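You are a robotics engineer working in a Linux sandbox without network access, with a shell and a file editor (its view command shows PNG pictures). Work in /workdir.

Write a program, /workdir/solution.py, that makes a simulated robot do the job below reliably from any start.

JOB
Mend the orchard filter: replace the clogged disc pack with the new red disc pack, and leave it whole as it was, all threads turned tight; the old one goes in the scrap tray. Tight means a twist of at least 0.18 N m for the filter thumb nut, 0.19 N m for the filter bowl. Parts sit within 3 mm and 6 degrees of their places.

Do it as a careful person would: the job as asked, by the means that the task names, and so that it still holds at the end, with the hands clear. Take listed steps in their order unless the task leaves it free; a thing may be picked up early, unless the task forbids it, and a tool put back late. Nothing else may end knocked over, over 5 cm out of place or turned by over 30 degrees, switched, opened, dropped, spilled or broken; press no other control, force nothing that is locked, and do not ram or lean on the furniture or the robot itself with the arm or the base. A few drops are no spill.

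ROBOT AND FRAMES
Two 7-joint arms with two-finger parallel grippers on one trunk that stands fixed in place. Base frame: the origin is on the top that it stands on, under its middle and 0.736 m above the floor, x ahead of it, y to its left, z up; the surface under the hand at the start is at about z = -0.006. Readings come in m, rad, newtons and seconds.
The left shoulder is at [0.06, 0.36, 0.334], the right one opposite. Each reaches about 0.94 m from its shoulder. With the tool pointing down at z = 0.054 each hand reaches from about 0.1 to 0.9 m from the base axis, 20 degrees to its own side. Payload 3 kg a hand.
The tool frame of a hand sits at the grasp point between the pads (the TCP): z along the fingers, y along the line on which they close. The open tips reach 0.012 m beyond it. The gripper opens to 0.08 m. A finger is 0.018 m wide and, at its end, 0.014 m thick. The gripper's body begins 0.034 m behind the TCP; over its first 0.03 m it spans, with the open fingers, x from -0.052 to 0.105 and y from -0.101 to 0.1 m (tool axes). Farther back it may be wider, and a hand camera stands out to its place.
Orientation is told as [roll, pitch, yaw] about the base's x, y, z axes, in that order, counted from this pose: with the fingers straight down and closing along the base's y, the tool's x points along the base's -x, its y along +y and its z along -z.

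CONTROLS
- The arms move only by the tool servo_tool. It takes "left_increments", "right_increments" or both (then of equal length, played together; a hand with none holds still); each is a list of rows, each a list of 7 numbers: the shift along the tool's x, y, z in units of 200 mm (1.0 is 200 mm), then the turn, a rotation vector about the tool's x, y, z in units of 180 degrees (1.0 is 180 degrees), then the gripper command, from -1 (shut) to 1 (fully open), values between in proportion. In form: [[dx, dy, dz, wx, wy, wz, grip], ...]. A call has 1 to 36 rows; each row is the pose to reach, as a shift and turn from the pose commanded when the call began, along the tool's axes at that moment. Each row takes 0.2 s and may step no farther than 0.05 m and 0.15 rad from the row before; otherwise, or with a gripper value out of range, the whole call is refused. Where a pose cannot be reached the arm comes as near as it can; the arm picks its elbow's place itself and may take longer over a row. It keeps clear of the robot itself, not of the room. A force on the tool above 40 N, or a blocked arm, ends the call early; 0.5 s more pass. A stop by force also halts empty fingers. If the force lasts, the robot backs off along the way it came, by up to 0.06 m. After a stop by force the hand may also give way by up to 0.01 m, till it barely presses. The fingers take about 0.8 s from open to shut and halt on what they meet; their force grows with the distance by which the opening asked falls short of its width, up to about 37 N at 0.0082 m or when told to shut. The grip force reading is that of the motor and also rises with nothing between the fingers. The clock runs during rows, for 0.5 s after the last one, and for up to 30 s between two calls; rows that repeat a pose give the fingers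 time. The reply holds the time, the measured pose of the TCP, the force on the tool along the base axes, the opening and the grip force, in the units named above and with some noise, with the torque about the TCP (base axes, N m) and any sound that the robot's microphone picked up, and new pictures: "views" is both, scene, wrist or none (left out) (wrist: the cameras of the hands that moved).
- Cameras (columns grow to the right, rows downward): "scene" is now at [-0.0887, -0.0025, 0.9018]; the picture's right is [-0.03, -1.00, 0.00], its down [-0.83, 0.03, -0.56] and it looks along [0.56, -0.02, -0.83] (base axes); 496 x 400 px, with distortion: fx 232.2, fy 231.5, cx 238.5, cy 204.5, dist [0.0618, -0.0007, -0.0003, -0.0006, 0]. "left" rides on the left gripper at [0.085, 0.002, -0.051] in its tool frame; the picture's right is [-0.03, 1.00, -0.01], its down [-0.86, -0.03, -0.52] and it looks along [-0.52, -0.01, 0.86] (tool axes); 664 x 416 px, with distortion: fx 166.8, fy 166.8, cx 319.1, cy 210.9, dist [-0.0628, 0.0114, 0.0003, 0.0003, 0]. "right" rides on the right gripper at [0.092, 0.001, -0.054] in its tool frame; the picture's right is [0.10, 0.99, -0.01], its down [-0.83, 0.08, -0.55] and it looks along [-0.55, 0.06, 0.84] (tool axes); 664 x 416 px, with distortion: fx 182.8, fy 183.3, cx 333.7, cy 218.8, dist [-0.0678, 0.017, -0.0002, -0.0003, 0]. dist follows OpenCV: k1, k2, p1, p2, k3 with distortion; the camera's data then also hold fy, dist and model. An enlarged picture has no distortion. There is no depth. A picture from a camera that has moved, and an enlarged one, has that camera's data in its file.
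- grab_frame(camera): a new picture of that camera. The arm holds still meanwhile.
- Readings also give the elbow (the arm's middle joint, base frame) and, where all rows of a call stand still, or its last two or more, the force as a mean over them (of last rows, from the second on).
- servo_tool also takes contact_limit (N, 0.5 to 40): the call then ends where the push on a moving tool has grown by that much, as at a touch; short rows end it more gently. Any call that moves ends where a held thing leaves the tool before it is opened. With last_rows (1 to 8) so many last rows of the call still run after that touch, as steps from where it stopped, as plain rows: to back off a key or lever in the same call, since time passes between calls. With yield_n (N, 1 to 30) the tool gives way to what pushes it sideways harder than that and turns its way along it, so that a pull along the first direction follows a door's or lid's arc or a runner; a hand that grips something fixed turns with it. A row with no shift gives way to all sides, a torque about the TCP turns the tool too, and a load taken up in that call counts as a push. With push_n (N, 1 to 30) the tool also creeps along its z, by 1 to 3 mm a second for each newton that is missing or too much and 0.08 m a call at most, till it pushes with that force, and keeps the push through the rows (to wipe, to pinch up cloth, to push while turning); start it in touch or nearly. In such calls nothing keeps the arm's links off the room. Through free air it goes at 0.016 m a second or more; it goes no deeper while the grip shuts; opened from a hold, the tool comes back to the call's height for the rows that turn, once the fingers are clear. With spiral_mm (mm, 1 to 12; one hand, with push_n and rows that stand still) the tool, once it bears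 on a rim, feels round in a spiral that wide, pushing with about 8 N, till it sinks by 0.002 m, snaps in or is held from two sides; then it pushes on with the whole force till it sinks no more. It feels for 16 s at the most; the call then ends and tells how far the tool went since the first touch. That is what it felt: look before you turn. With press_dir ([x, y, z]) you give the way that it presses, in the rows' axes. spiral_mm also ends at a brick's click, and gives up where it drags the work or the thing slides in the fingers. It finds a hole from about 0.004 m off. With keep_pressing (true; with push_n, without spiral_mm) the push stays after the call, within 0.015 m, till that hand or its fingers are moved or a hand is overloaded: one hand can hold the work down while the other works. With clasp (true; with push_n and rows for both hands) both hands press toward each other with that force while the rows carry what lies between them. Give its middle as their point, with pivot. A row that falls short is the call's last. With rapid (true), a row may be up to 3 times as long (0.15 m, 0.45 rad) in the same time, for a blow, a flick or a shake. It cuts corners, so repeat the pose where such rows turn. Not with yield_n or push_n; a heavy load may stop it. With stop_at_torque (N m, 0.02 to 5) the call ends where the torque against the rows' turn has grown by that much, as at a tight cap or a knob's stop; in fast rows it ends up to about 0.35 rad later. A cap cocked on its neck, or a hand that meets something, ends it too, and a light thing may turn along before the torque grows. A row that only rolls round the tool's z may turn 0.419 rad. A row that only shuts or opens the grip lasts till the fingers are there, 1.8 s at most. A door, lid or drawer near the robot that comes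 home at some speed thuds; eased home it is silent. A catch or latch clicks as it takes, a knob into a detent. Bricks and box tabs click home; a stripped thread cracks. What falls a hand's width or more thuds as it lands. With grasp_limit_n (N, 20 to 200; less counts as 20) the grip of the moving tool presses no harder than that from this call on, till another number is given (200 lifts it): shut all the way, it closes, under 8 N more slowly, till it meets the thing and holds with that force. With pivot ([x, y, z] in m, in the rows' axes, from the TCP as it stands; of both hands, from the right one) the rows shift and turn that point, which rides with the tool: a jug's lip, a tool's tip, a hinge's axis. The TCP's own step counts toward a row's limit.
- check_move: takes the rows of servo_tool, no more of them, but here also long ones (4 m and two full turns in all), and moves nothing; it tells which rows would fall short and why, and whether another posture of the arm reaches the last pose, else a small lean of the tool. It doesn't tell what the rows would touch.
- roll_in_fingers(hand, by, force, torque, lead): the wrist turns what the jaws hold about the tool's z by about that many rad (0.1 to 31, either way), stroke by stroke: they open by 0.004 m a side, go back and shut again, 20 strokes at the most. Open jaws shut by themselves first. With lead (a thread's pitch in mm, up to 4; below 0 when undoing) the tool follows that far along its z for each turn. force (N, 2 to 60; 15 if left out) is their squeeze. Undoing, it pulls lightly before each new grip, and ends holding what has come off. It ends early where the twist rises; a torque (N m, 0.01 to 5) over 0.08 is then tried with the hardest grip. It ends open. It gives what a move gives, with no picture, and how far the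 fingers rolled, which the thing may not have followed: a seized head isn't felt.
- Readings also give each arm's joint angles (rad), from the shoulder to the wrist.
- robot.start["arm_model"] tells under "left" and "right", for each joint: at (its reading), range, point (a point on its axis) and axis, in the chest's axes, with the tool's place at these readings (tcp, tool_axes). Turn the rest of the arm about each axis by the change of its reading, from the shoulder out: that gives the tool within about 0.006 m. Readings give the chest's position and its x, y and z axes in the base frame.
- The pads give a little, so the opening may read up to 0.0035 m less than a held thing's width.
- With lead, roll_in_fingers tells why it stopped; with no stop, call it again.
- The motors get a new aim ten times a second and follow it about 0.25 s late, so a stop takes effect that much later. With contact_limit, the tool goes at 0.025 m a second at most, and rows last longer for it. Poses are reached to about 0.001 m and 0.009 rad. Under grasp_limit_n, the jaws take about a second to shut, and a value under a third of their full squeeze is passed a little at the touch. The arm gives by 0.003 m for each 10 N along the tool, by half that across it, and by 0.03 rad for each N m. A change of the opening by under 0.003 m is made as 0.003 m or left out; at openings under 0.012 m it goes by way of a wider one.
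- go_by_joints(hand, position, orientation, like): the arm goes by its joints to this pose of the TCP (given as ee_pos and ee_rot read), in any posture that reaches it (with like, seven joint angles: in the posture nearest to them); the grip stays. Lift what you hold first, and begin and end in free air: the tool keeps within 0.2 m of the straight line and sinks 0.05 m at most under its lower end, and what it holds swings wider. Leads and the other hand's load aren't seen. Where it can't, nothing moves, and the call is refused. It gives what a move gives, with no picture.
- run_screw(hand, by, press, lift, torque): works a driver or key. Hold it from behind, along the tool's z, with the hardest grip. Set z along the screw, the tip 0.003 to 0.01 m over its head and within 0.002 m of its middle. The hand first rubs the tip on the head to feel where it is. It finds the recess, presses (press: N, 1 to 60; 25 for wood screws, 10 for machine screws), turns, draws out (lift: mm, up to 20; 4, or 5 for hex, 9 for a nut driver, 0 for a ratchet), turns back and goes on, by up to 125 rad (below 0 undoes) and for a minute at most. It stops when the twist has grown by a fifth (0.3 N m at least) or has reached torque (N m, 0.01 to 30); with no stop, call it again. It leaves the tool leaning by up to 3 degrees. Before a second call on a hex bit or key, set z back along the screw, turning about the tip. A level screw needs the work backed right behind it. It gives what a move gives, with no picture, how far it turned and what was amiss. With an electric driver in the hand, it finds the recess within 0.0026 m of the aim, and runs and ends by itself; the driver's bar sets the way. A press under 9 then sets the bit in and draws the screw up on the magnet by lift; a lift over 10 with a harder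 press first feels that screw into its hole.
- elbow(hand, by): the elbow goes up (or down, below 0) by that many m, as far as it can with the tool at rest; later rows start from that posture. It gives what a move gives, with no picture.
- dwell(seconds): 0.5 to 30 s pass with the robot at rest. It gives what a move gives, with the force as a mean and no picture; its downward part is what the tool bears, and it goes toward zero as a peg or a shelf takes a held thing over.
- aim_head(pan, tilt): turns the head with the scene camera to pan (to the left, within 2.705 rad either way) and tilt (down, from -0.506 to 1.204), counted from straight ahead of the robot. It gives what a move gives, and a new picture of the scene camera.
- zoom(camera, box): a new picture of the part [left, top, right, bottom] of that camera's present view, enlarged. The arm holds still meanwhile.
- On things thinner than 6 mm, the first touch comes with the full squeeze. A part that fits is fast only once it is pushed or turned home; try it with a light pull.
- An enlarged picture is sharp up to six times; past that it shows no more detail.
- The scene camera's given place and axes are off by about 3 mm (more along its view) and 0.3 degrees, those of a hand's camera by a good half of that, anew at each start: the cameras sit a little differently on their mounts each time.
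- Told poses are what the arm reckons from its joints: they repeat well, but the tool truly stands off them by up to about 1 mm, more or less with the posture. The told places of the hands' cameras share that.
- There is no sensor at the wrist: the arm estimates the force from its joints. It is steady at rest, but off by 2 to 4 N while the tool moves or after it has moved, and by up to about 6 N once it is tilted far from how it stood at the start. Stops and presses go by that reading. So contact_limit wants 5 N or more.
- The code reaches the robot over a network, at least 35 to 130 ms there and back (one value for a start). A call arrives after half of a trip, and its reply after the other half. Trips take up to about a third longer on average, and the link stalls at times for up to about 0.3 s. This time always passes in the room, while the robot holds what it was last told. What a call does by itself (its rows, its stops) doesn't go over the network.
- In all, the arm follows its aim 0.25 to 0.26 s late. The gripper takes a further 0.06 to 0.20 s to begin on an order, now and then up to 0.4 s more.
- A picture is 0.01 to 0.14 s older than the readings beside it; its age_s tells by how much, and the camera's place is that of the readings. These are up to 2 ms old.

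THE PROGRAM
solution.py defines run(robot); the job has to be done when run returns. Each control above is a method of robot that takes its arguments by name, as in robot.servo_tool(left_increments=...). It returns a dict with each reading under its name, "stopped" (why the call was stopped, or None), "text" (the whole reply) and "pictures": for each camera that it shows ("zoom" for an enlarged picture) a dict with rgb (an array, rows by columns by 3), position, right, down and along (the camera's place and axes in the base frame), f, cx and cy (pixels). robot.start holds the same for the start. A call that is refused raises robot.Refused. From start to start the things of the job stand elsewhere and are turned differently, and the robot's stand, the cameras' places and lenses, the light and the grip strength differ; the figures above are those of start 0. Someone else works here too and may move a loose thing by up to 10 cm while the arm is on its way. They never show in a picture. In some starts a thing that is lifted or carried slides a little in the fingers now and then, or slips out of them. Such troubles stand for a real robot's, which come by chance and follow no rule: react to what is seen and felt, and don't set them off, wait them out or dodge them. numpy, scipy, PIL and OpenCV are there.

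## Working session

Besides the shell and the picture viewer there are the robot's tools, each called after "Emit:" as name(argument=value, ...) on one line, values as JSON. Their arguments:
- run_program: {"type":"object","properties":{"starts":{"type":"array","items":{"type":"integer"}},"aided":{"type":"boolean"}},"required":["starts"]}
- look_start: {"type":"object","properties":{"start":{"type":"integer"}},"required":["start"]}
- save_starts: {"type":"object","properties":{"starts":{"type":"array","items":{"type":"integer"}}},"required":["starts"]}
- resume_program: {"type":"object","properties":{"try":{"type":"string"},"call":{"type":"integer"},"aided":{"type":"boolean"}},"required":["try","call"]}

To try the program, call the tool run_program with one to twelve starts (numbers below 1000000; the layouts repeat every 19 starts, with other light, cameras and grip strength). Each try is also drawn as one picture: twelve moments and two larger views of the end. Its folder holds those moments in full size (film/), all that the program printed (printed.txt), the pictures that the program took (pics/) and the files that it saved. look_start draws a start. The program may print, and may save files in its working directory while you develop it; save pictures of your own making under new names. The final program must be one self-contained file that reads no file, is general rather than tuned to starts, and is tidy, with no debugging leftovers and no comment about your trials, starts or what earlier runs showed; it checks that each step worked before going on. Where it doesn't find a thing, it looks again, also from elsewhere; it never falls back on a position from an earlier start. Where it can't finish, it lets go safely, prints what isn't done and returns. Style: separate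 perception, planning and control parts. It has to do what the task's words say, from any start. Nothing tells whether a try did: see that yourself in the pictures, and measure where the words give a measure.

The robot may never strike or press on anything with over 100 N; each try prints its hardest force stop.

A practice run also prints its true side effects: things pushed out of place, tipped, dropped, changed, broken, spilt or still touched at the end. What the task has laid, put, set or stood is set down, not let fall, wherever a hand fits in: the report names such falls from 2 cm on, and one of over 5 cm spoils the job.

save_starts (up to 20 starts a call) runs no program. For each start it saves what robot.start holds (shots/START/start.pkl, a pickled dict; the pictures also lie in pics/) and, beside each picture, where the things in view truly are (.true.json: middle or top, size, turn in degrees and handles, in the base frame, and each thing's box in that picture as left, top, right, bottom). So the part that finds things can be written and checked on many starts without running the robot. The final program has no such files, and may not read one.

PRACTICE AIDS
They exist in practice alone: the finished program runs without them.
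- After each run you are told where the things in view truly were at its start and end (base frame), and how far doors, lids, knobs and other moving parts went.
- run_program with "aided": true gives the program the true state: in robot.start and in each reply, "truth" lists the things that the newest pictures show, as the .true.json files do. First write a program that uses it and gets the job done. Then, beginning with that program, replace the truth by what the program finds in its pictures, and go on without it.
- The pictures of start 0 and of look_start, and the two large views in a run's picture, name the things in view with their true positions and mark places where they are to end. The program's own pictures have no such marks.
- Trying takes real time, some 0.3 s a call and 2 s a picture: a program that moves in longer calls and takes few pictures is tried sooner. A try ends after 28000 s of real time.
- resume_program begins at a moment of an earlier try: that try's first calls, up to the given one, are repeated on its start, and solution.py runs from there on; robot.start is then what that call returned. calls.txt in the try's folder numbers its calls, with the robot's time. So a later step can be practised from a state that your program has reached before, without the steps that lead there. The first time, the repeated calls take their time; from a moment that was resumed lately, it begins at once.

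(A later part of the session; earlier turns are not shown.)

View /workdir/my/a.png

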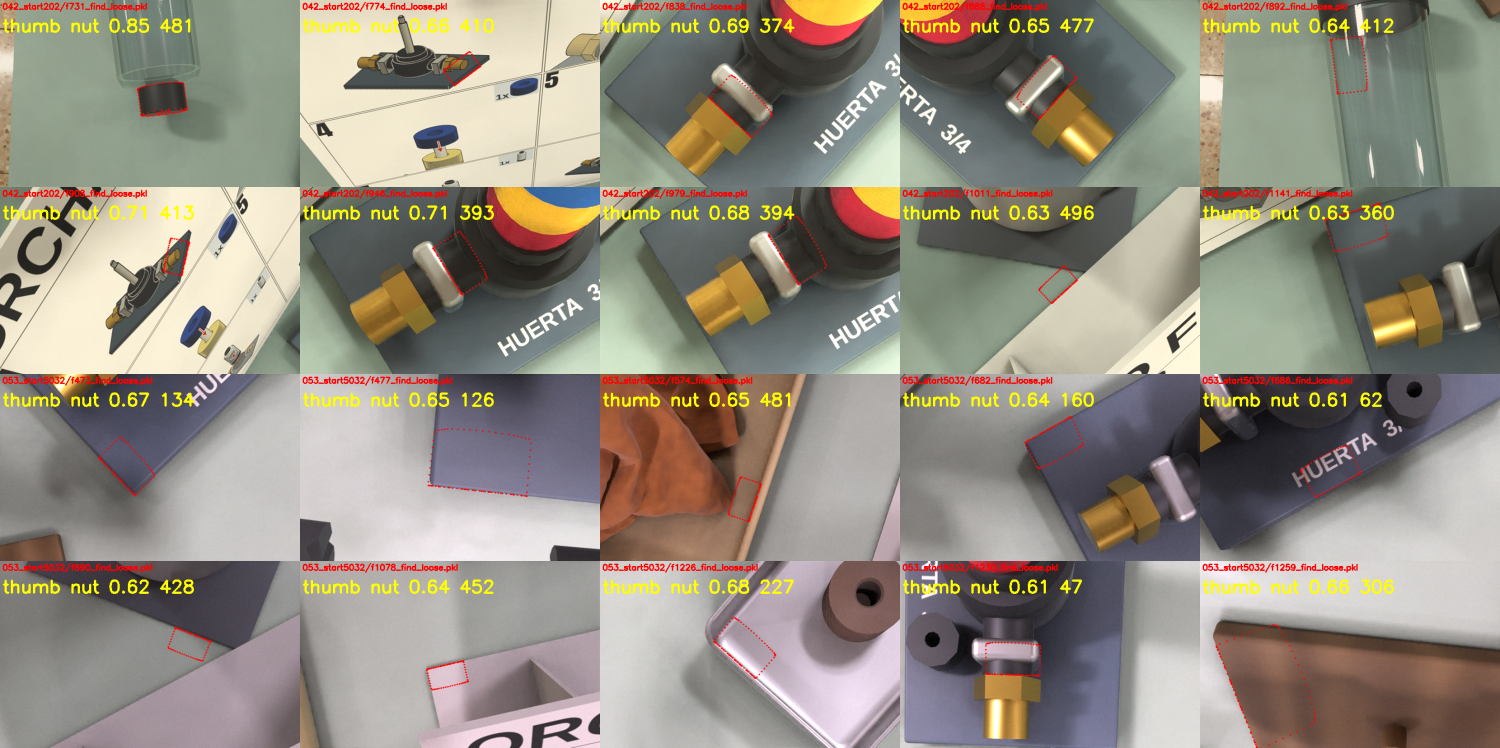

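```bash
cd /workdir && wc -l src/*.py && cat src/10_head.py src/20_things.py src/30_picture.py
```

```text
  179 src/10_head.py
  123 src/20_things.py
  172 src/30_picture.py
  212 src/35_find.py
  402 src/50_plan.py
  187 src/70_control.py
  499 src/80_job.py
 1774 total
"""Mends the orchard filter: swaps the clogged disc pack for the red one and screws it shut again.

After some geometry and the makes of the things come perception, planning and control.
Lengths are in metres and angles in radians; places are in the base frame unless said otherwise.
"""
import copy
import itertools
import math
from contextlib import suppress
from dataclasses import dataclass
from functools import partial

import cv2
import numpy as np
from scipy import ndimage
from scipy.spatial.transform import Rotation

# ==================================================================================================
# Geometry
# ==================================================================================================

X, Y, UP = np.eye(3)
LEVEL = X + Y
DEGREE = math.pi / 180


def unit(vector):
    return vector / np.maximum(np.linalg.norm(vector, axis=-1, keepdims=True), 1e-12)


def turn(rotation_vector):
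    return Rotation.from_rotvec(rotation_vector).as_matrix()


def heading(angle):
    return np.array([math.cos(angle), math.sin(angle), 0.0])


def bearing(vector):
    return math.atan2(vector[1], vector[0])


def apart(a, b):
    """The level distance between places."""
    return np.linalg.norm((a - b)[..., :2], axis=-1)


def lattice(reach, step):
    """Shifts on a grid that fills the box of the given half sizes."""
    counts = np.round(np.asarray(reach) / step).astype(int)
    return np.array(list(itertools.product(*(range(-n, n + 1) for n in counts)))) * step


def around(centre, radius):
    return centre + radius * unit(lattice((1, 1, 1), 1))


def polygon(radius, sides):
    return radius * np.array([heading(2 * math.pi * k / sides) for k in range(sides)])


def rectangle(length, width):
    return np.array([[1, 1, 0], [-1, 1, 0], [-1, -1, 0], [1, -1, 0]]) * [length / 2, width / 2, 0]


def rounded(length, width, radius):
    centres = rectangle(length - 2 * radius, width - 2 * radius)
    return np.array([centre + radius * heading((2 * k + step) * math.pi / 4)
                     for k, centre in enumerate(centres) for step in range(3)])


def block(outline, low, high):
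    """The lower and upper corners of an upright block."""
    return np.array([outline + low * UP, outline + high * UP])


def box_skin(xs, ys, zs, spacing):
    """Points all over the faces of a box, given by its extent along each axis."""
    ticks = [np.linspace(a, b, math.ceil((b - a) / spacing) + 1) for a, b in (xs, ys, zs)]
    return np.array([point for point in itertools.product(*ticks)
                     if any(value in ends for value, ends in zip(point, (xs, ys, zs)))])


class Pose:
    """A rigid placement: position p and rotation R."""

    def __init__(self, p=(0.0, 0.0, 0.0), R=np.eye(3)):
        self.p = np.array(p, float)
        self.R = np.array(R, float)

    def __matmul__(self, other):
        if isinstance(other, Pose):
            return Pose(self.p + self.R @ other.p, self.R @ other.R)
        return np.asarray(other) @ self.R.T + self.p

    def inverse(self):
        return Pose(-self.R.T @ self.p, self.R.T)

    def shifted(self, shift):
        return Pose(self.p + shift, self.R)

    def at_height(self, z):
        return Pose([self.p[0], self.p[1], z], self.R)

    def step_to(self, other):
        """The shift and the rotation vector, in this pose's axes, that lead to the other."""
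        step = self.inverse() @ other
        return step.p, Rotation.from_matrix(step.R).as_rotvec()

    def steps_along(self, path):
        """The steps to each pose of a path, with turns that count on past half a circle."""
        steps = []
        for shift, rotation in map(self.step_to, path):
            if steps and np.linalg.norm(rotation - steps[-1][1]) > math.pi:
                rotation -= 2 * math.pi * unit(rotation)
            steps.append((shift, rotation))
        return steps

    def is_near(self, other, distance, angle=math.inf):
        return bool(np.all(np.linalg.norm(self.step_to(other), axis=1) < (distance, angle)))

    @property
    def axis(self):
        return self.R[:, 2]

    @property
    def lean(self):
        """The angle between the z axis and the vertical, whichever end is up."""
        return math.acos(min(1.0, abs(self.R[2, 2])))


class Edges:
    """Samples along a solid's edges: point, direction, and the normals of the faces that meet.

    With a window (height, inner and outer radius) they show only through that zone about z.
    """

    def __init__(self, lines, spacing, window=None):
        samples = []
        for start, end, first, second in lines:
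            count = max(1, round(np.linalg.norm(end - start) / spacing))
            shares = (np.arange(count) + 0.5) / count
            samples += [(start + (end - start) * share, unit(end - start), first, second)
                        for share in shares]
        self.samples = np.array(samples)
        self.points = self.samples[:, 0]
        self.window = window

    def seen_from(self, eye):
        """The samples at which one face is turned to the eye and the other away."""
        sight = eye - self.points
        first, second = (np.sum(sight * self.samples[:, k], axis=1) > 0 for k in (2, 3))
        shown = first != second
        if self.window:
            height, inner, outer = self.window
            radii = apart(self.points + sight * (height - self.points[:, 2:]) / sight[:, 2:], 0)
            shown &= (inner <= radii) & (radii <= outer)
        return self.samples[shown]


def solid(layers, spacing=0.002, window=None):
    """The edges of the solid that spans a rising series of level, counterclockwise polygons."""
    layers = np.asarray(layers)
    ahead = np.roll(layers, -1, axis=1)
    walls = unit(np.cross((ahead - layers)[:-1], np.diff(layers, axis=0)))
    lid = np.broadcast_to(UP, walls[:1].shape)
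    faces = np.concatenate([-lid, walls, lid])
    rims = (layers, ahead, faces[:-1], faces[1:])
    ribs = (layers[:-1], layers[1:], walls, np.roll(walls, 1, axis=1))
    return Edges([line for group in (rims, ribs)
                  for line in zip(*(array.reshape(-1, 3) for array in group))], spacing, window)


def rim(corners, face, spacing=0.002, window=None):
    """A closed line on a face, which shows whenever that face is turned to the eye."""
    return Edges([(a, b, face, 0 * UP) for a, b in zip(corners, np.roll(corners, -1, axis=0))],
                 spacing, window)


# ==================================================================================================
# The things
#
# A shape is a list of Edges, by which a thing is found; a bulk is a list of blocks, which the hand
# keeps clear of; a colour gives the ranges of the three measures of Picture.colours.
# ==================================================================================================

ANY = (-9, 9)


@dataclass(frozen=True, eq=False)
class Thing:
    name: str
    shape: list
    bulk: list
    colour: tuple


@dataclass(frozen=True, eq=False)
class Part(Thing):
    """A part of the filter. Its origin is the middle of the body that the fingers take."""
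    width: float            # of that body
    sides: int              # of that body
    foot: float             # from the origin down to where it stands
    top: float              # from the origin up to its upper face
    core: np.ndarray        # points that show its colour from whichever side
    waist: float            # its width in a makeshift hold, which serves only to move it
    grip: float             # from the origin up to the TCP that holds it properly
    pitch: float = 0.0      # of its thread
    thread: float = 0.0     # the length of its thread
    twist: float = 0.0      # N m, at which it is tight


def corners_of(thing, pose):
    return pose @ np.vstack([corners.reshape(-1, 3) for corners in thing.bulk])


def middle_of(part, pose):
    return pose @ ((part.top - part.foot) / 2 * UP)


def crown_of(part, pose):
    """The point of the part's surface that is right over its middle."""
    radius, half = apart(corners_of(part, Pose()), 0).max(), (part.top + part.foot) / 2
    height = 1 / max(math.sin(pose.lean) / radius, math.cos(pose.lean) / half)
    return middle_of(part, pose) + height * UP


def spot_under(part, pose):
    """The place under the part's origin that is level with its lowest point."""
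    return pose.at_height(corners_of(part, pose)[:, 2].min()).p


def resting(part, spot, R=np.eye(3)):
    """The pose of a part that is turned so and rests on that spot."""
    return Pose(spot - spot_under(part, Pose(R=R)), R)


def ring(name, colour, width, height, bore, sides, **handling):
    half, outer, inner = height / 2, polygon(width / 2, sides), polygon(bore / 2, sides)
    body = block(outer, -half, half)
    shape = [solid(body), rim(outer + half * UP, UP, 0.004), rim(inner + half * UP, UP),
             rim(inner - half * UP, UP, window=(half, 0, 0.45 * bore))]
    core = polygon(0.33 * width, 8)
    return Part(name, shape, [body], colour, width, sides, half, half, core, height, **handling)


def disc_pack(name, colour):
    return ring(name + " disc pack", colour, 0.042, 0.022, 0.013, 32, grip=0.008)


BLACK = ((-0.3, 0.2), (-0.2, 0.35), (-9, 0.0))
WHITE = ((-0.12, 0.15), (-0.18, 0.1), (0.1, 9))
RED = disc_pack("red", ((0.6, 9), ANY, ANY))
YELLOW = disc_pack("yellow", ((-0.1, 0.4), (-9, -0.65), (-0.4, 9)))
BLUE = disc_pack("blue", ((-9, -0.1), (0.3, 9), ANY))
CLOGGED = disc_pack("clogged", ((0.05, 0.4), (-0.45, -0.1), (-9, 0.0)))
COLLAR = ring("collar", WHITE, 0.042, 0.010, 0.013, 32, grip=0.009)
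NUT = ring("thumb nut", BLACK, 0.030, 0.016, 0.0085, 10, grip=0.007,
           pitch=0.0015, thread=0.008, twist=0.18)

KNOB = solid([polygon(radius, 12) + z * UP for radius, z in
              ((0.0156, -0.009), (0.016, -0.0086), (0.016, 0.0086), (0.0156, 0.009))])
SKIRT = solid(block(polygon(0.0293, 24), -0.130, -0.112), 0.004, window=(0, 0.019, math.inf))
BOWL = Part("bowl", [KNOB, SKIRT],
            [block(polygon(0.030, 12), -0.130, -0.009), block(polygon(0.016, 12), -0.009, 0.009)],
            BLACK, width=0.032, sides=12, foot=0.130, top=0.009, waist=0.0565, grip=0.006,
            core=np.vstack([polygon(0.011, 8), polygon(0.027, 4) - 0.121 * UP]),
            pitch=0.003, thread=0.009, twist=0.19)

# Heights over the foot of the filter head.
BOWL_SEAT, STACK_SEAT, SPINDLE_TIP = 0.056, 0.068, 0.1565

PLATE = block(rectangle(0.2, 0.13), 0, 0.012)
HEAD = Thing("filter", [solid(PLATE, 0.008)],
             [PLATE, block(rectangle(0.2, 0.04), 0, BOWL_SEAT),
              block(polygon(0.036, 12), 0, 0.066)],
             ((-0.4, 0.0), (0.0, 0.4), (-9, -0.3)))
SPINDLE = Thing("spindle", [solid(block(polygon(0.006, 16), STACK_SEAT, 0.138), 0.003),
                            solid(block(polygon(0.004, 16), 0.146, SPINDLE_TIP - 0.001), 0.003),
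                            rim(polygon(0.0032, 16) + SPINDLE_TIP * UP, UP)],
                [block(polygon(0.02, 8), 0, SPINDLE_TIP)], (ANY, ANY, ANY))
TRAY_FLOOR, TRAY_RIM = 0.004, 0.03
TRAY_BODY = np.array([rounded(0.135, 0.105, 0.007), rounded(0.14, 0.11, 0.009) + TRAY_RIM * UP])
TRAY_WALLS = [np.roll(block(rectangle(0.137, 0.107), 0, TRAY_RIM), k, axis=1)[:, :2]
              for k in range(4)]
TRAY = Thing("scrap tray", [solid(TRAY_BODY, 0.01), rim(TRAY_BODY[1], UP, 0.02)],
             [block(rectangle(0.14, 0.11), 0, TRAY_FLOOR), *TRAY_WALLS],
             ((-0.1, 0.1), (-0.12, 0.08), (-0.35, 9)))
BOARD_BODY = block(rectangle(0.14, 0.12), 0, 0.008)
BOARD = Thing("spares board", [solid(BOARD_BODY, 0.008)],
              [BOARD_BODY, block(polygon(0.008, 8), 0, 0.018)],
              ((0.15, 0.6), (-0.6, -0.12), (-9, -0.1)))

# The clearest edges of the open finger pads, in the tool's frame.
PADS = [Edges([(np.multiply(a, [1, side, 1]), np.multiply(b, [1, side, 1]), X, 0 * X)
               for side in (-1, 1)
               for a, b in (((0.009, 0.04925, -0.004), (0.009, 0.04925, 0.008)),
                            ((0.009, 0.040, 0.00956), (0.009, 0.048, 0.00956)),
                            ((-0.009, 0.0407, -0.0052), (-0.009, 0.0467, -0.0052)),
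                            ((-0.009, 0.0401, -0.005), (-0.009, 0.0401, -0.001)))], 0.001)]


# ==================================================================================================
# Perception
# ==================================================================================================


class Camera:
    """A camera's place and lens."""

    def __init__(self, data):
        axes = np.column_stack([data["right"], data["down"], data["along"]])
        self.pose = Pose(data["position"], Rotation.from_matrix(axes).as_matrix())
        self.focal = np.array([data["f"], data.get("fy", data["f"])])
        self.centre = np.array([data["cx"], data["cy"]])
        self.radial = data["dist"][:2] if "dist" in data else (0.0, 0.0)
        self.size = np.array(data["rgb"].shape[1::-1])

    def project(self, points):
        local = (np.asarray(points) - self.pose.p) @ self.pose.R
        flat = local[..., :2] / np.maximum(local[..., 2:], 1e-3)
        if any(self.radial):
            r2 = np.sum(flat ** 2, axis=-1, keepdims=True)
            flat = flat * (1 + r2 * (self.radial[0] + r2 * self.radial[1]))
        return self.centre + self.focal * flat

    def contains(self, pixels):
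        return np.all((pixels >= 1) & (pixels <= self.size - 2), axis=-1)

    def pixels_per_metre(self, point):
        return self.focal[0] / max((point - self.pose.p) @ self.pose.axis, 0.02)

    def box_round(self, points):
        """The box to enlarge so that the points fill the picture, at most six times."""
        pixels = self.project(points).reshape(-1, 2)
        low, high = pixels.min(axis=0), pixels.max(axis=0)
        half = self.size / 2 * np.clip(np.max((high - low) / self.size), 1 / 6, 1)
        middle = np.clip((low + high) / 2, half, self.size - half)
        return [int(round(v)) for v in (*(middle - half), *(middle + half))]


def sample(image, pixels):
    """The image's values at a two-dimensional array of pixel places."""
    return cv2.remap(image, pixels.astype(np.float32), None, cv2.INTER_LINEAR,
                     borderMode=cv2.BORDER_REPLICATE)


class Picture(Camera):
    """An enlarged picture, with the means to find edges and colours in it."""

    def __init__(self, data):
        super().__init__(data)
        self.rgb = data["rgb"].astype(np.float32)
        self.smooth = cv2.GaussianBlur(self.rgb, (0, 0), 1.0)
        self._directions = {}

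    def balance(self):
        """Takes the colour cast out, given that the lightest things in the picture are white."""
        light = self.smooth.min(axis=2) * (self.smooth.max(axis=2) < 252)
        white = np.median(self.smooth[light >= np.percentile(light, 90)], axis=0)
        self.smooth *= white.mean() / white

    def greenness(self, table):
        """A copy that shows only how green things are, next to the pixels that show the table."""
        green = np.log(self.smooth + 5) @ np.float32([-1, 2, -1])
        share = np.clip(1.15 + (green - np.median(green[table])) / 0.15, 0, 1)
        picture = copy.copy(self)
        picture.rgb = picture.smooth = np.dstack([100 + 150 * share] * 3)
        picture._directions = {}
        return picture

    def colours(self, points):
        """At each point the logarithms of red and of blue over green, and of the brightness."""
        red, green, blue = np.moveaxis(sample(self.smooth, self.project(points)), -1, 0) + 5
        usual = np.median(self.smooth.mean(axis=2)) + 5
        return np.log(np.dstack([red / green, blue / green, (red + green + blue) / 3 / usual]))

    def likeness(self, thing, points):
        """For a two-dimensional array of points, how much each has the thing's colour (0 to 1)."""
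        colours = self.colours(points)
        excess = (colours - np.clip(colours, *np.transpose(thing.colour))) / (0.1, 0.1, 0.2)
        return self.contains(self.project(points)) / (1 + np.sum(excess ** 2, axis=-1))

    def directions(self, sigma):
        """Per pixel the doubled angle of the edge there, as a vector that fades for weak edges."""
        if sigma not in self._directions:
            tone = cv2.GaussianBlur(np.log(self.rgb + 25), (0, 0), sigma)
            gy, gx = np.gradient(tone, axis=(0, 1))
            xx, yy, xy = (np.sum(a * b, axis=2) for a, b in ((gx, gx), (gy, gy), (gx, gy)))
            total = xx + yy + (0.05 / math.hypot(sigma, 1)) ** 2
            self._directions[sigma] = np.dstack([(xx - yy) / total, 2 * xy / total])
        return self._directions[sigma]

    def outline(self, shape, pose):
        """The shape's outline: its points in the base frame and their normals in the picture."""
        eye = pose.inverse() @ self.pose.p
        samples = np.concatenate([edges.seen_from(eye) for edges in shape])
        if not len(samples):    # the pose puts the shape round the camera
            samples = shape[0].samples
        points, ahead = pose @ samples[:, 0], pose @ (samples[:, 0] + 1e-4 * samples[:, 1])
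        along = unit(self.project(ahead) - self.project(points))
        return points, np.column_stack([-along[:, 1], along[:, 0]])

    def agreement(self, shape, pose, shifts, step):
        """For each shift of the pose, how well the outline follows edges, from -1 to 1."""
        points, normals = self.outline(shape, pose)
        blur = max(1.0, 0.4 * step * self.pixels_per_metre(pose.p + shifts.mean(axis=0)))
        nx, ny = normals.T
        doubled = np.column_stack([nx ** 2 - ny ** 2, 2 * nx * ny])
        pixels = self.project(points + shifts[:, None])
        match = np.sum(sample(self.directions(round(blur)), pixels) * doubled, axis=2)
        return np.mean(match * self.contains(pixels), axis=1)

    def nearest_edges(self, pixels, normals, reach):
        """Along each normal: the distance to the clearest edge nearby, and its weight (0 to 1)."""
        steps, spacing = np.linspace(-reach - 1, reach + 1, 2 * round(2 * reach) + 5, retstep=True)
        line = pixels[:, None] + steps[:, None] * normals[:, None]
        aside = np.column_stack([normals[:, 1], -normals[:, 0]])[:, None]
        profile = np.mean([sample(self.smooth, line + k * aside) for k in (-2, 0, 2)], axis=0)
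        slope = np.linalg.norm(np.gradient(profile, spacing, axis=1), axis=2)
        level = ndimage.maximum_filter1d(profile.mean(axis=2), 13, axis=1) + 25
        peak = slope >= ndimage.maximum_filter1d(slope, 3, axis=1)
        clarity = peak * slope / (slope + 0.05 * level)
        best = 1 + np.argmax((clarity * np.exp(-0.5 * (steps / reach) ** 2))[:, 1:-1], axis=1)
        rows = np.arange(len(pixels))
        before, at, after = (slope[rows, best + k] for k in (-1, 0, 1))
        fine = np.clip(0.5 * (before - after) / np.minimum(before - 2 * at + after, -1e-6), -1, 1)
        weight = np.clip((clarity[rows, best] - 0.15) / 0.35, 0, 1) * self.contains(pixels)
        return steps[best] + fine * spacing, weight


@dataclass
class Fit:
    pose: Pose
    support: float      # the share of the outline that lies on edges


def refine(picture, shape, pose, slack, reach):
    """Pulls the shape's outline onto the edges within reach of it.

    slack tells how far the pose may plausibly be off: three shifts and three turns in its own axes.
    """
    start, support = pose, 0.0
    stiffness = np.diag(1 / np.maximum(slack, 1e-6) ** 2)
    for shrink in (1, 1, 0.7, 0.7, 0.5, 0.35, 0.25, 0.2, 0.15, 0.15):
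        points, normals = picture.outline(shape, pose)
        pixels, scale = picture.project(points), picture.pixels_per_metre(pose.p)
        span = max(2.0, max(0.0003, shrink * reach) * scale)
        gap, weight = picture.nearest_edges(pixels, normals, span)
        support = np.mean(weight * np.exp(-0.5 * (gap / max(0.8, 0.00025 * scale)) ** 2))
        motions = [*pose.R.T, *(np.cross(axis, points - pose.p) for axis in pose.R.T)]
        moved = [picture.project(points + 1e-5 * motion) - pixels for motion in motions]
        slopes = np.sum(moved * normals, axis=2).T / 1e-5
        weight = weight / (1 + (2 * gap / span) ** 2) ** 2 / (0.5 * span) ** 2
        pull = slopes.T @ (weight * gap) + stiffness @ np.hstack(pose.step_to(start))
        change = np.linalg.solve(stiffness + slopes.T @ (slopes * weight[:, None]), pull)
        pose = pose @ Pose(change[:3], turn(change[3:]))
    return Fit(pose, float(support))


def search(picture, shape, poses, shifts, step, slack, keep=4):
    """The best fit of the shape among the given poses, each tried at all shifts."""
    ranked = []
    for pose in poses:
        scores = picture.agreement(shape, pose, shifts, step)
        for _ in range(math.ceil(keep / len(poses))):
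            best = np.argmax(scores)
            ranked.append((scores[best], pose.shifted(shifts[best])))
            scores[np.linalg.norm(shifts - shifts[best], axis=1) < 2.5 * step] = -np.inf
    ranked.sort(key=lambda entry: -entry[0])
    fits = [refine(picture, shape, pose, slack, 1.5 * step) for _, pose in ranked[:keep]]
    return max(fits, key=lambda fit: fit.support)
```

```bash
cd /workdir && cat src/35_find.py
```

```text
CELL = 0.005
GRID = np.dstack(np.meshgrid(np.arange(0, 0.95, CELL), np.arange(-0.7, 0.5, CELL), 0,
                             indexing="ij"))
IN_FRONT = GRID[..., 0] > 0.14      # of the robot's own body
TABLE_AREA = rectangle(0.83, 1.02) + [0.465, -0.09, 0]
TALLEST = 0.28      # of the things on the table that are no part of the job


def cells_of(points):
    """The rows and the columns of the grid under the points."""
    cells = np.rint((points[..., :2] - GRID[0, 0, :2]) / CELL).astype(int)
    return tuple(np.moveaxis(np.clip(cells, 0, np.array(GRID.shape[:2]) - 1), -1, 0))


def filled(size, corners):
    """A mask of the convex hull of the corners, which are given as column and row."""
    mask, corners = np.zeros(size, np.uint8), np.rint(corners).astype(np.int32).reshape(-1, 2)
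    if len(corners):
        cv2.fillConvexPoly(mask, cv2.convexHull(corners), 1)
    return mask > 0


def depth_in(mask):
    """For each cell of the grid, how far it lies inside the mask."""
    return ndimage.distance_transform_edt(mask) * CELL


def candidates(picture, thing, stances, spots, slack):
    """For each patch of the spots, the pose that fits best and how well it follows edges."""
    patches = np.round(spots / 0.06) * 0.06
    for patch in np.unique(patches, axis=0):
        pose = search(picture, thing.shape, [pose.shifted(patch) for pose in stances],
                      spots[apart(patches, patch) == 0] - patch, CELL, slack, keep=1).pose
        yield pose, picture.agreement(thing.shape, pose, np.zeros((1, 3)), 0)[0]


class Overview:
    """What one picture of the whole table tells."""

    def __init__(self, picture, table):
        self.picture = picture
        self.ground = GRID + table * UP
        self.bare_pixels = self._bare_pixels()
        self.explained = self.bare_pixels.copy()
        self.bare = self._on_grid(self.bare_pixels)
        self.on_table = depth_in(filled(self.bare.shape, np.argwhere(self.bare)[:, ::-1])) > 0.015

    def _bare_pixels(self):
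        """The wide, even patches that have the hue which prevails in front of the robot.

        Glare has no hue to go by, and never counts.
        """
        tone = np.log(self.picture.smooth + 5)
        hue = tone - tone.mean(axis=2, keepdims=True)
        slope = np.linalg.norm(np.gradient(tone, axis=(0, 1)), axis=(0, 3))
        front = filled(slope.shape, self.picture.project(rectangle(0.3, 0.8) + 0.45 * X))
        calm = (slope < 0.03) & (front if front.mean() > 0.05 else True)
        off = np.linalg.norm(hue - np.median(hue[calm], axis=0), axis=2)
        off[cv2.blur(self.picture.rgb, (3, 3)).min(axis=2) > 248] = 1
        even = ndimage.binary_opening(((slope < 0.04) & (off < 0.05))
                                      | ((slope < 0.1) & (off < 0.035)))
        labels, count = ndimage.label(even)
        patches = np.arange(1, count + 1)
        good = ((ndimage.sum(even, labels, patches) > 150)
                & (np.array(ndimage.median(off, labels, patches)) < 0.033))
        return ndimage.binary_dilation(np.isin(labels, patches[good]))

    def _shown_in(self, mask, points):
        pixels = self.picture.project(points)
        return (sample(mask.astype(np.float32), pixels) > 0.5) & self.picture.contains(pixels)

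    def _on_grid(self, mask, height=0.0):
        return self._shown_in(mask, self.ground + height * UP)

    def _unexplained(self):
        return self.on_table & ~self._on_grid(self.explained)

    def explain(self, thing, pose):
        """Marks the pixels that a known thing accounts for."""
        for corners in thing.bulk:
            widened = around(pose @ corners.reshape(-1, 1, 3), 0.012)
            self.explained |= filled(self.explained.shape, self.picture.project(widened))

    def find_flat(self, thing, last=None):
        """The pose of a wide, four-cornered thing, or None.

        It is told by its outline, its colour and the bare table all round it, and is believed more
        readily where it was last seen. The tray is outlined by hue alone, as its shadow is as bold.
        """
        length, width, height = thing.bulk[0][1, 0] * [2, 2, 1]
        face = rim(rectangle(0.75 * length, 0.75 * width) + height * UP, UP).points[None]
        border = rim(rectangle(length + 0.06, width + 0.06) + 0.01 * UP, UP).points[None]
        alike = ndimage.uniform_filter(self.picture.likeness(thing, self.ground + height * UP), 19)
        spots = self.ground[(depth_in(self._unexplained()) > 0.32 * width) & (alike > 0.35)]
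        stances = [Pose(R=turn(angle * UP)) for angle in np.arange(0, 180, 5) * DEGREE]
        picture = self.picture.greenness(self.bare_pixels) if thing is TRAY else self.picture
        best, least = None, 0.3
        for pose, edges in candidates(picture, thing, stances, spots, (0.01, 0.01, 0, 0, 0, 0.1)):
            inside, outside = (self._shown_in(self.bare_pixels, pose @ line).mean()
                               for line in (face, border))
            colour = np.median(self.picture.likeness(thing, pose @ face))
            trust = 1.5 if last and apart(pose.p, last.p) < 0.015 else 1.0
            score = trust * edges * colour * max(0, outside - inside)
            if score > least:
                best, least = pose, score
        return best

    def sightings(self, part, count):
        """The poses in which a loose part most likely stands or lies.

        It is told by its outline and its colour, and by that colour's ending with it.
        """
        scored, slack = [], (0.005, 0.005, 0.005, 0.1, 0.1, 0)
        leans = (90, 72, 54) if part is BOWL else (90,)
        for stances in ([resting(part, 0)], *(leaning(part, 0, [lean]) for lean in leans)):
            height = stances[0].p[2]
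            alike = self.picture.likeness(part, self.ground + height * UP)
            alike = ndimage.uniform_filter(alike * ~self._on_grid(self.bare_pixels, height), 5)
            spots = self.ground[(alike > 0.35) & self.on_table & IN_FRONT]
            for pose, edges in candidates(self.picture, part, stances, spots, slack):
                score = edges * colour_match(self.picture, part, pose)
                beside = alike[cells_of(pose.p + polygon(part.width, 12))].mean()
                if score > 0.4:
                    scored.append((score - 0.3 * beside, pose))
        poses = []
        for _, pose in sorted(scored, key=lambda entry: -entry[0]):
            if all(apart(pose.p, other.p) > 0.03 for other in poses):
                poses.append(pose)
        return poses[:count]

    def clutter(self):
        """For each cell, the greatest height that an unknown thing there can have."""
        explained = ndimage.binary_closing(self.explained, iterations=3) | self.explained
        heights = np.zeros(self.bare.shape)
        for height in np.arange(0, TALLEST, CELL):
            heights[~self._on_grid(explained, height)] = height + CELL
        return heights * (self.on_table & ~self._on_grid(explained))


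def spins(part, pose):
    """The pose in as many turns about its axis as the part's flats call for."""
    count = 4 if part.sides < 20 else 1
    return [pose @ Pose(R=turn(2 * math.pi * k / count / part.sides * UP)) for k in range(count)]


def leaning(part, spot, leans):
    """Poses in which the part rests on the spot, leaning all ways round by these degrees."""
    girth = 2 * math.pi * math.hypot(part.foot, part.width / 2)
    return [resting(part, spot, turn(way)) for lean in np.radians(leans)
            for way in polygon(lean, max(8, round(girth * math.sin(lean) / 0.008)))]


def colour_match(picture, part, pose):
    return picture.likeness(part, pose @ part.core[None]).mean()


def find_upright(picture, part, guess, reach):
    """The pose of a part that stands upright within reach of the guess, or None."""
    step = reach / 6
    shape = [KNOB] if part is BOWL else part.shape[:2]
    fit = search(picture, shape, spins(part, Pose(guess)), lattice([reach] * 3, step), step,
                 (0.01, 0.01, 0.01, 0, 0, 0.3), keep=6)
    return fit.pose if fit.support > 0.5 and colour_match(picture, part, fit.pose) > 0.3 else None


def find_loose(picture, part, spot):
    """The pose of a part that stands, leans or lies near that spot, or None."""
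    shifts = lattice((0.021, 0.021, 0.012), 0.003) + 0.006 * UP
    upright = search(picture, part.shape, spins(part, resting(part, spot)), shifts, 0.003,
                     (0.01, 0.01, 0.01, 0, 0, 0.3), keep=6)
    other = search(picture, part.shape, leaning(part, spot, [12, 30, 45, 60, 75, 90]), shifts,
                   0.003, (0.01, 0.01, 0.01, 0.3, 0.3, 0.3), keep=10)
    fit = other if other.support > upright.support + 0.05 else upright
    return fit.pose if fit.support > 0.6 and colour_match(picture, part, fit.pose) > 0.5 else None


def find_held(picture, part, tool, hold):
    """The pose of a held part in the tool's frame, or None. It may have slid from its hold."""
    expected = Pose(hold.p * [1, 0, 1], hold.R)
    for reach, step, tilts in ((0.002, 0.001, [0]), (0.014, 0.001, range(-60, 61, 4))):
        poses = [tool @ Pose(expected.p, turn(tilt * DEGREE * Y) @ expected.R) for tilt in tilts]
        fit = search(picture, part.shape, poses, lattice((reach, 0, reach), step) @ tool.R.T, step,
                     (0.005, 0.0005, 0.005, 0.003, 0.1, 0.1), keep=6)
        if fit.support > 0.6:
            break
    return tool.inverse() @ fit.pose if fit.support > 0.45 else None


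def find_spindle(picture, guess):
    """The pose of the bare spindle near the guess, or None."""
    fit = search(picture, SPINDLE.shape, [guess], lattice((0.01, 0.01, 0), 0.0005), 0.0005,
                 (0.005, 0.005, 0, 0, 0, 0))
    return fit.pose if fit.support > 0.55 else None


def find_pads(picture, tool):
    """The pose at which the hand camera sees the open pads, in the tool's frame, or None."""
    fit = search(picture, PADS, [tool], lattice([0.005] * 3, 0.001), 0.001,
                 [0.003] * 3 + [0.004] * 3)
    return tool.inverse() @ fit.pose if fit.support > 0.8 else None


def read_packs(picture, head):
    """The disc packs on the spindle, from the lowest up, by the colours of their near sides."""
    facing = bearing(picture.pose.p - head.p)
    side = np.array([heading(facing + a) for a in np.linspace(-0.6, 0.6, 9)]) * RED.width / 2
    points = head.p + side + (STACK_SEAT + RED.foot * np.array([1, 3, 5]))[:, None, None] * UP
    alike = {pack: picture.likeness(pack, points).mean(axis=1) for pack in (CLOGGED, YELLOW, BLUE)}
    return max(itertools.permutations(alike),
               key=lambda order: sum(alike[pack][level] for level, pack in enumerate(order)))
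```

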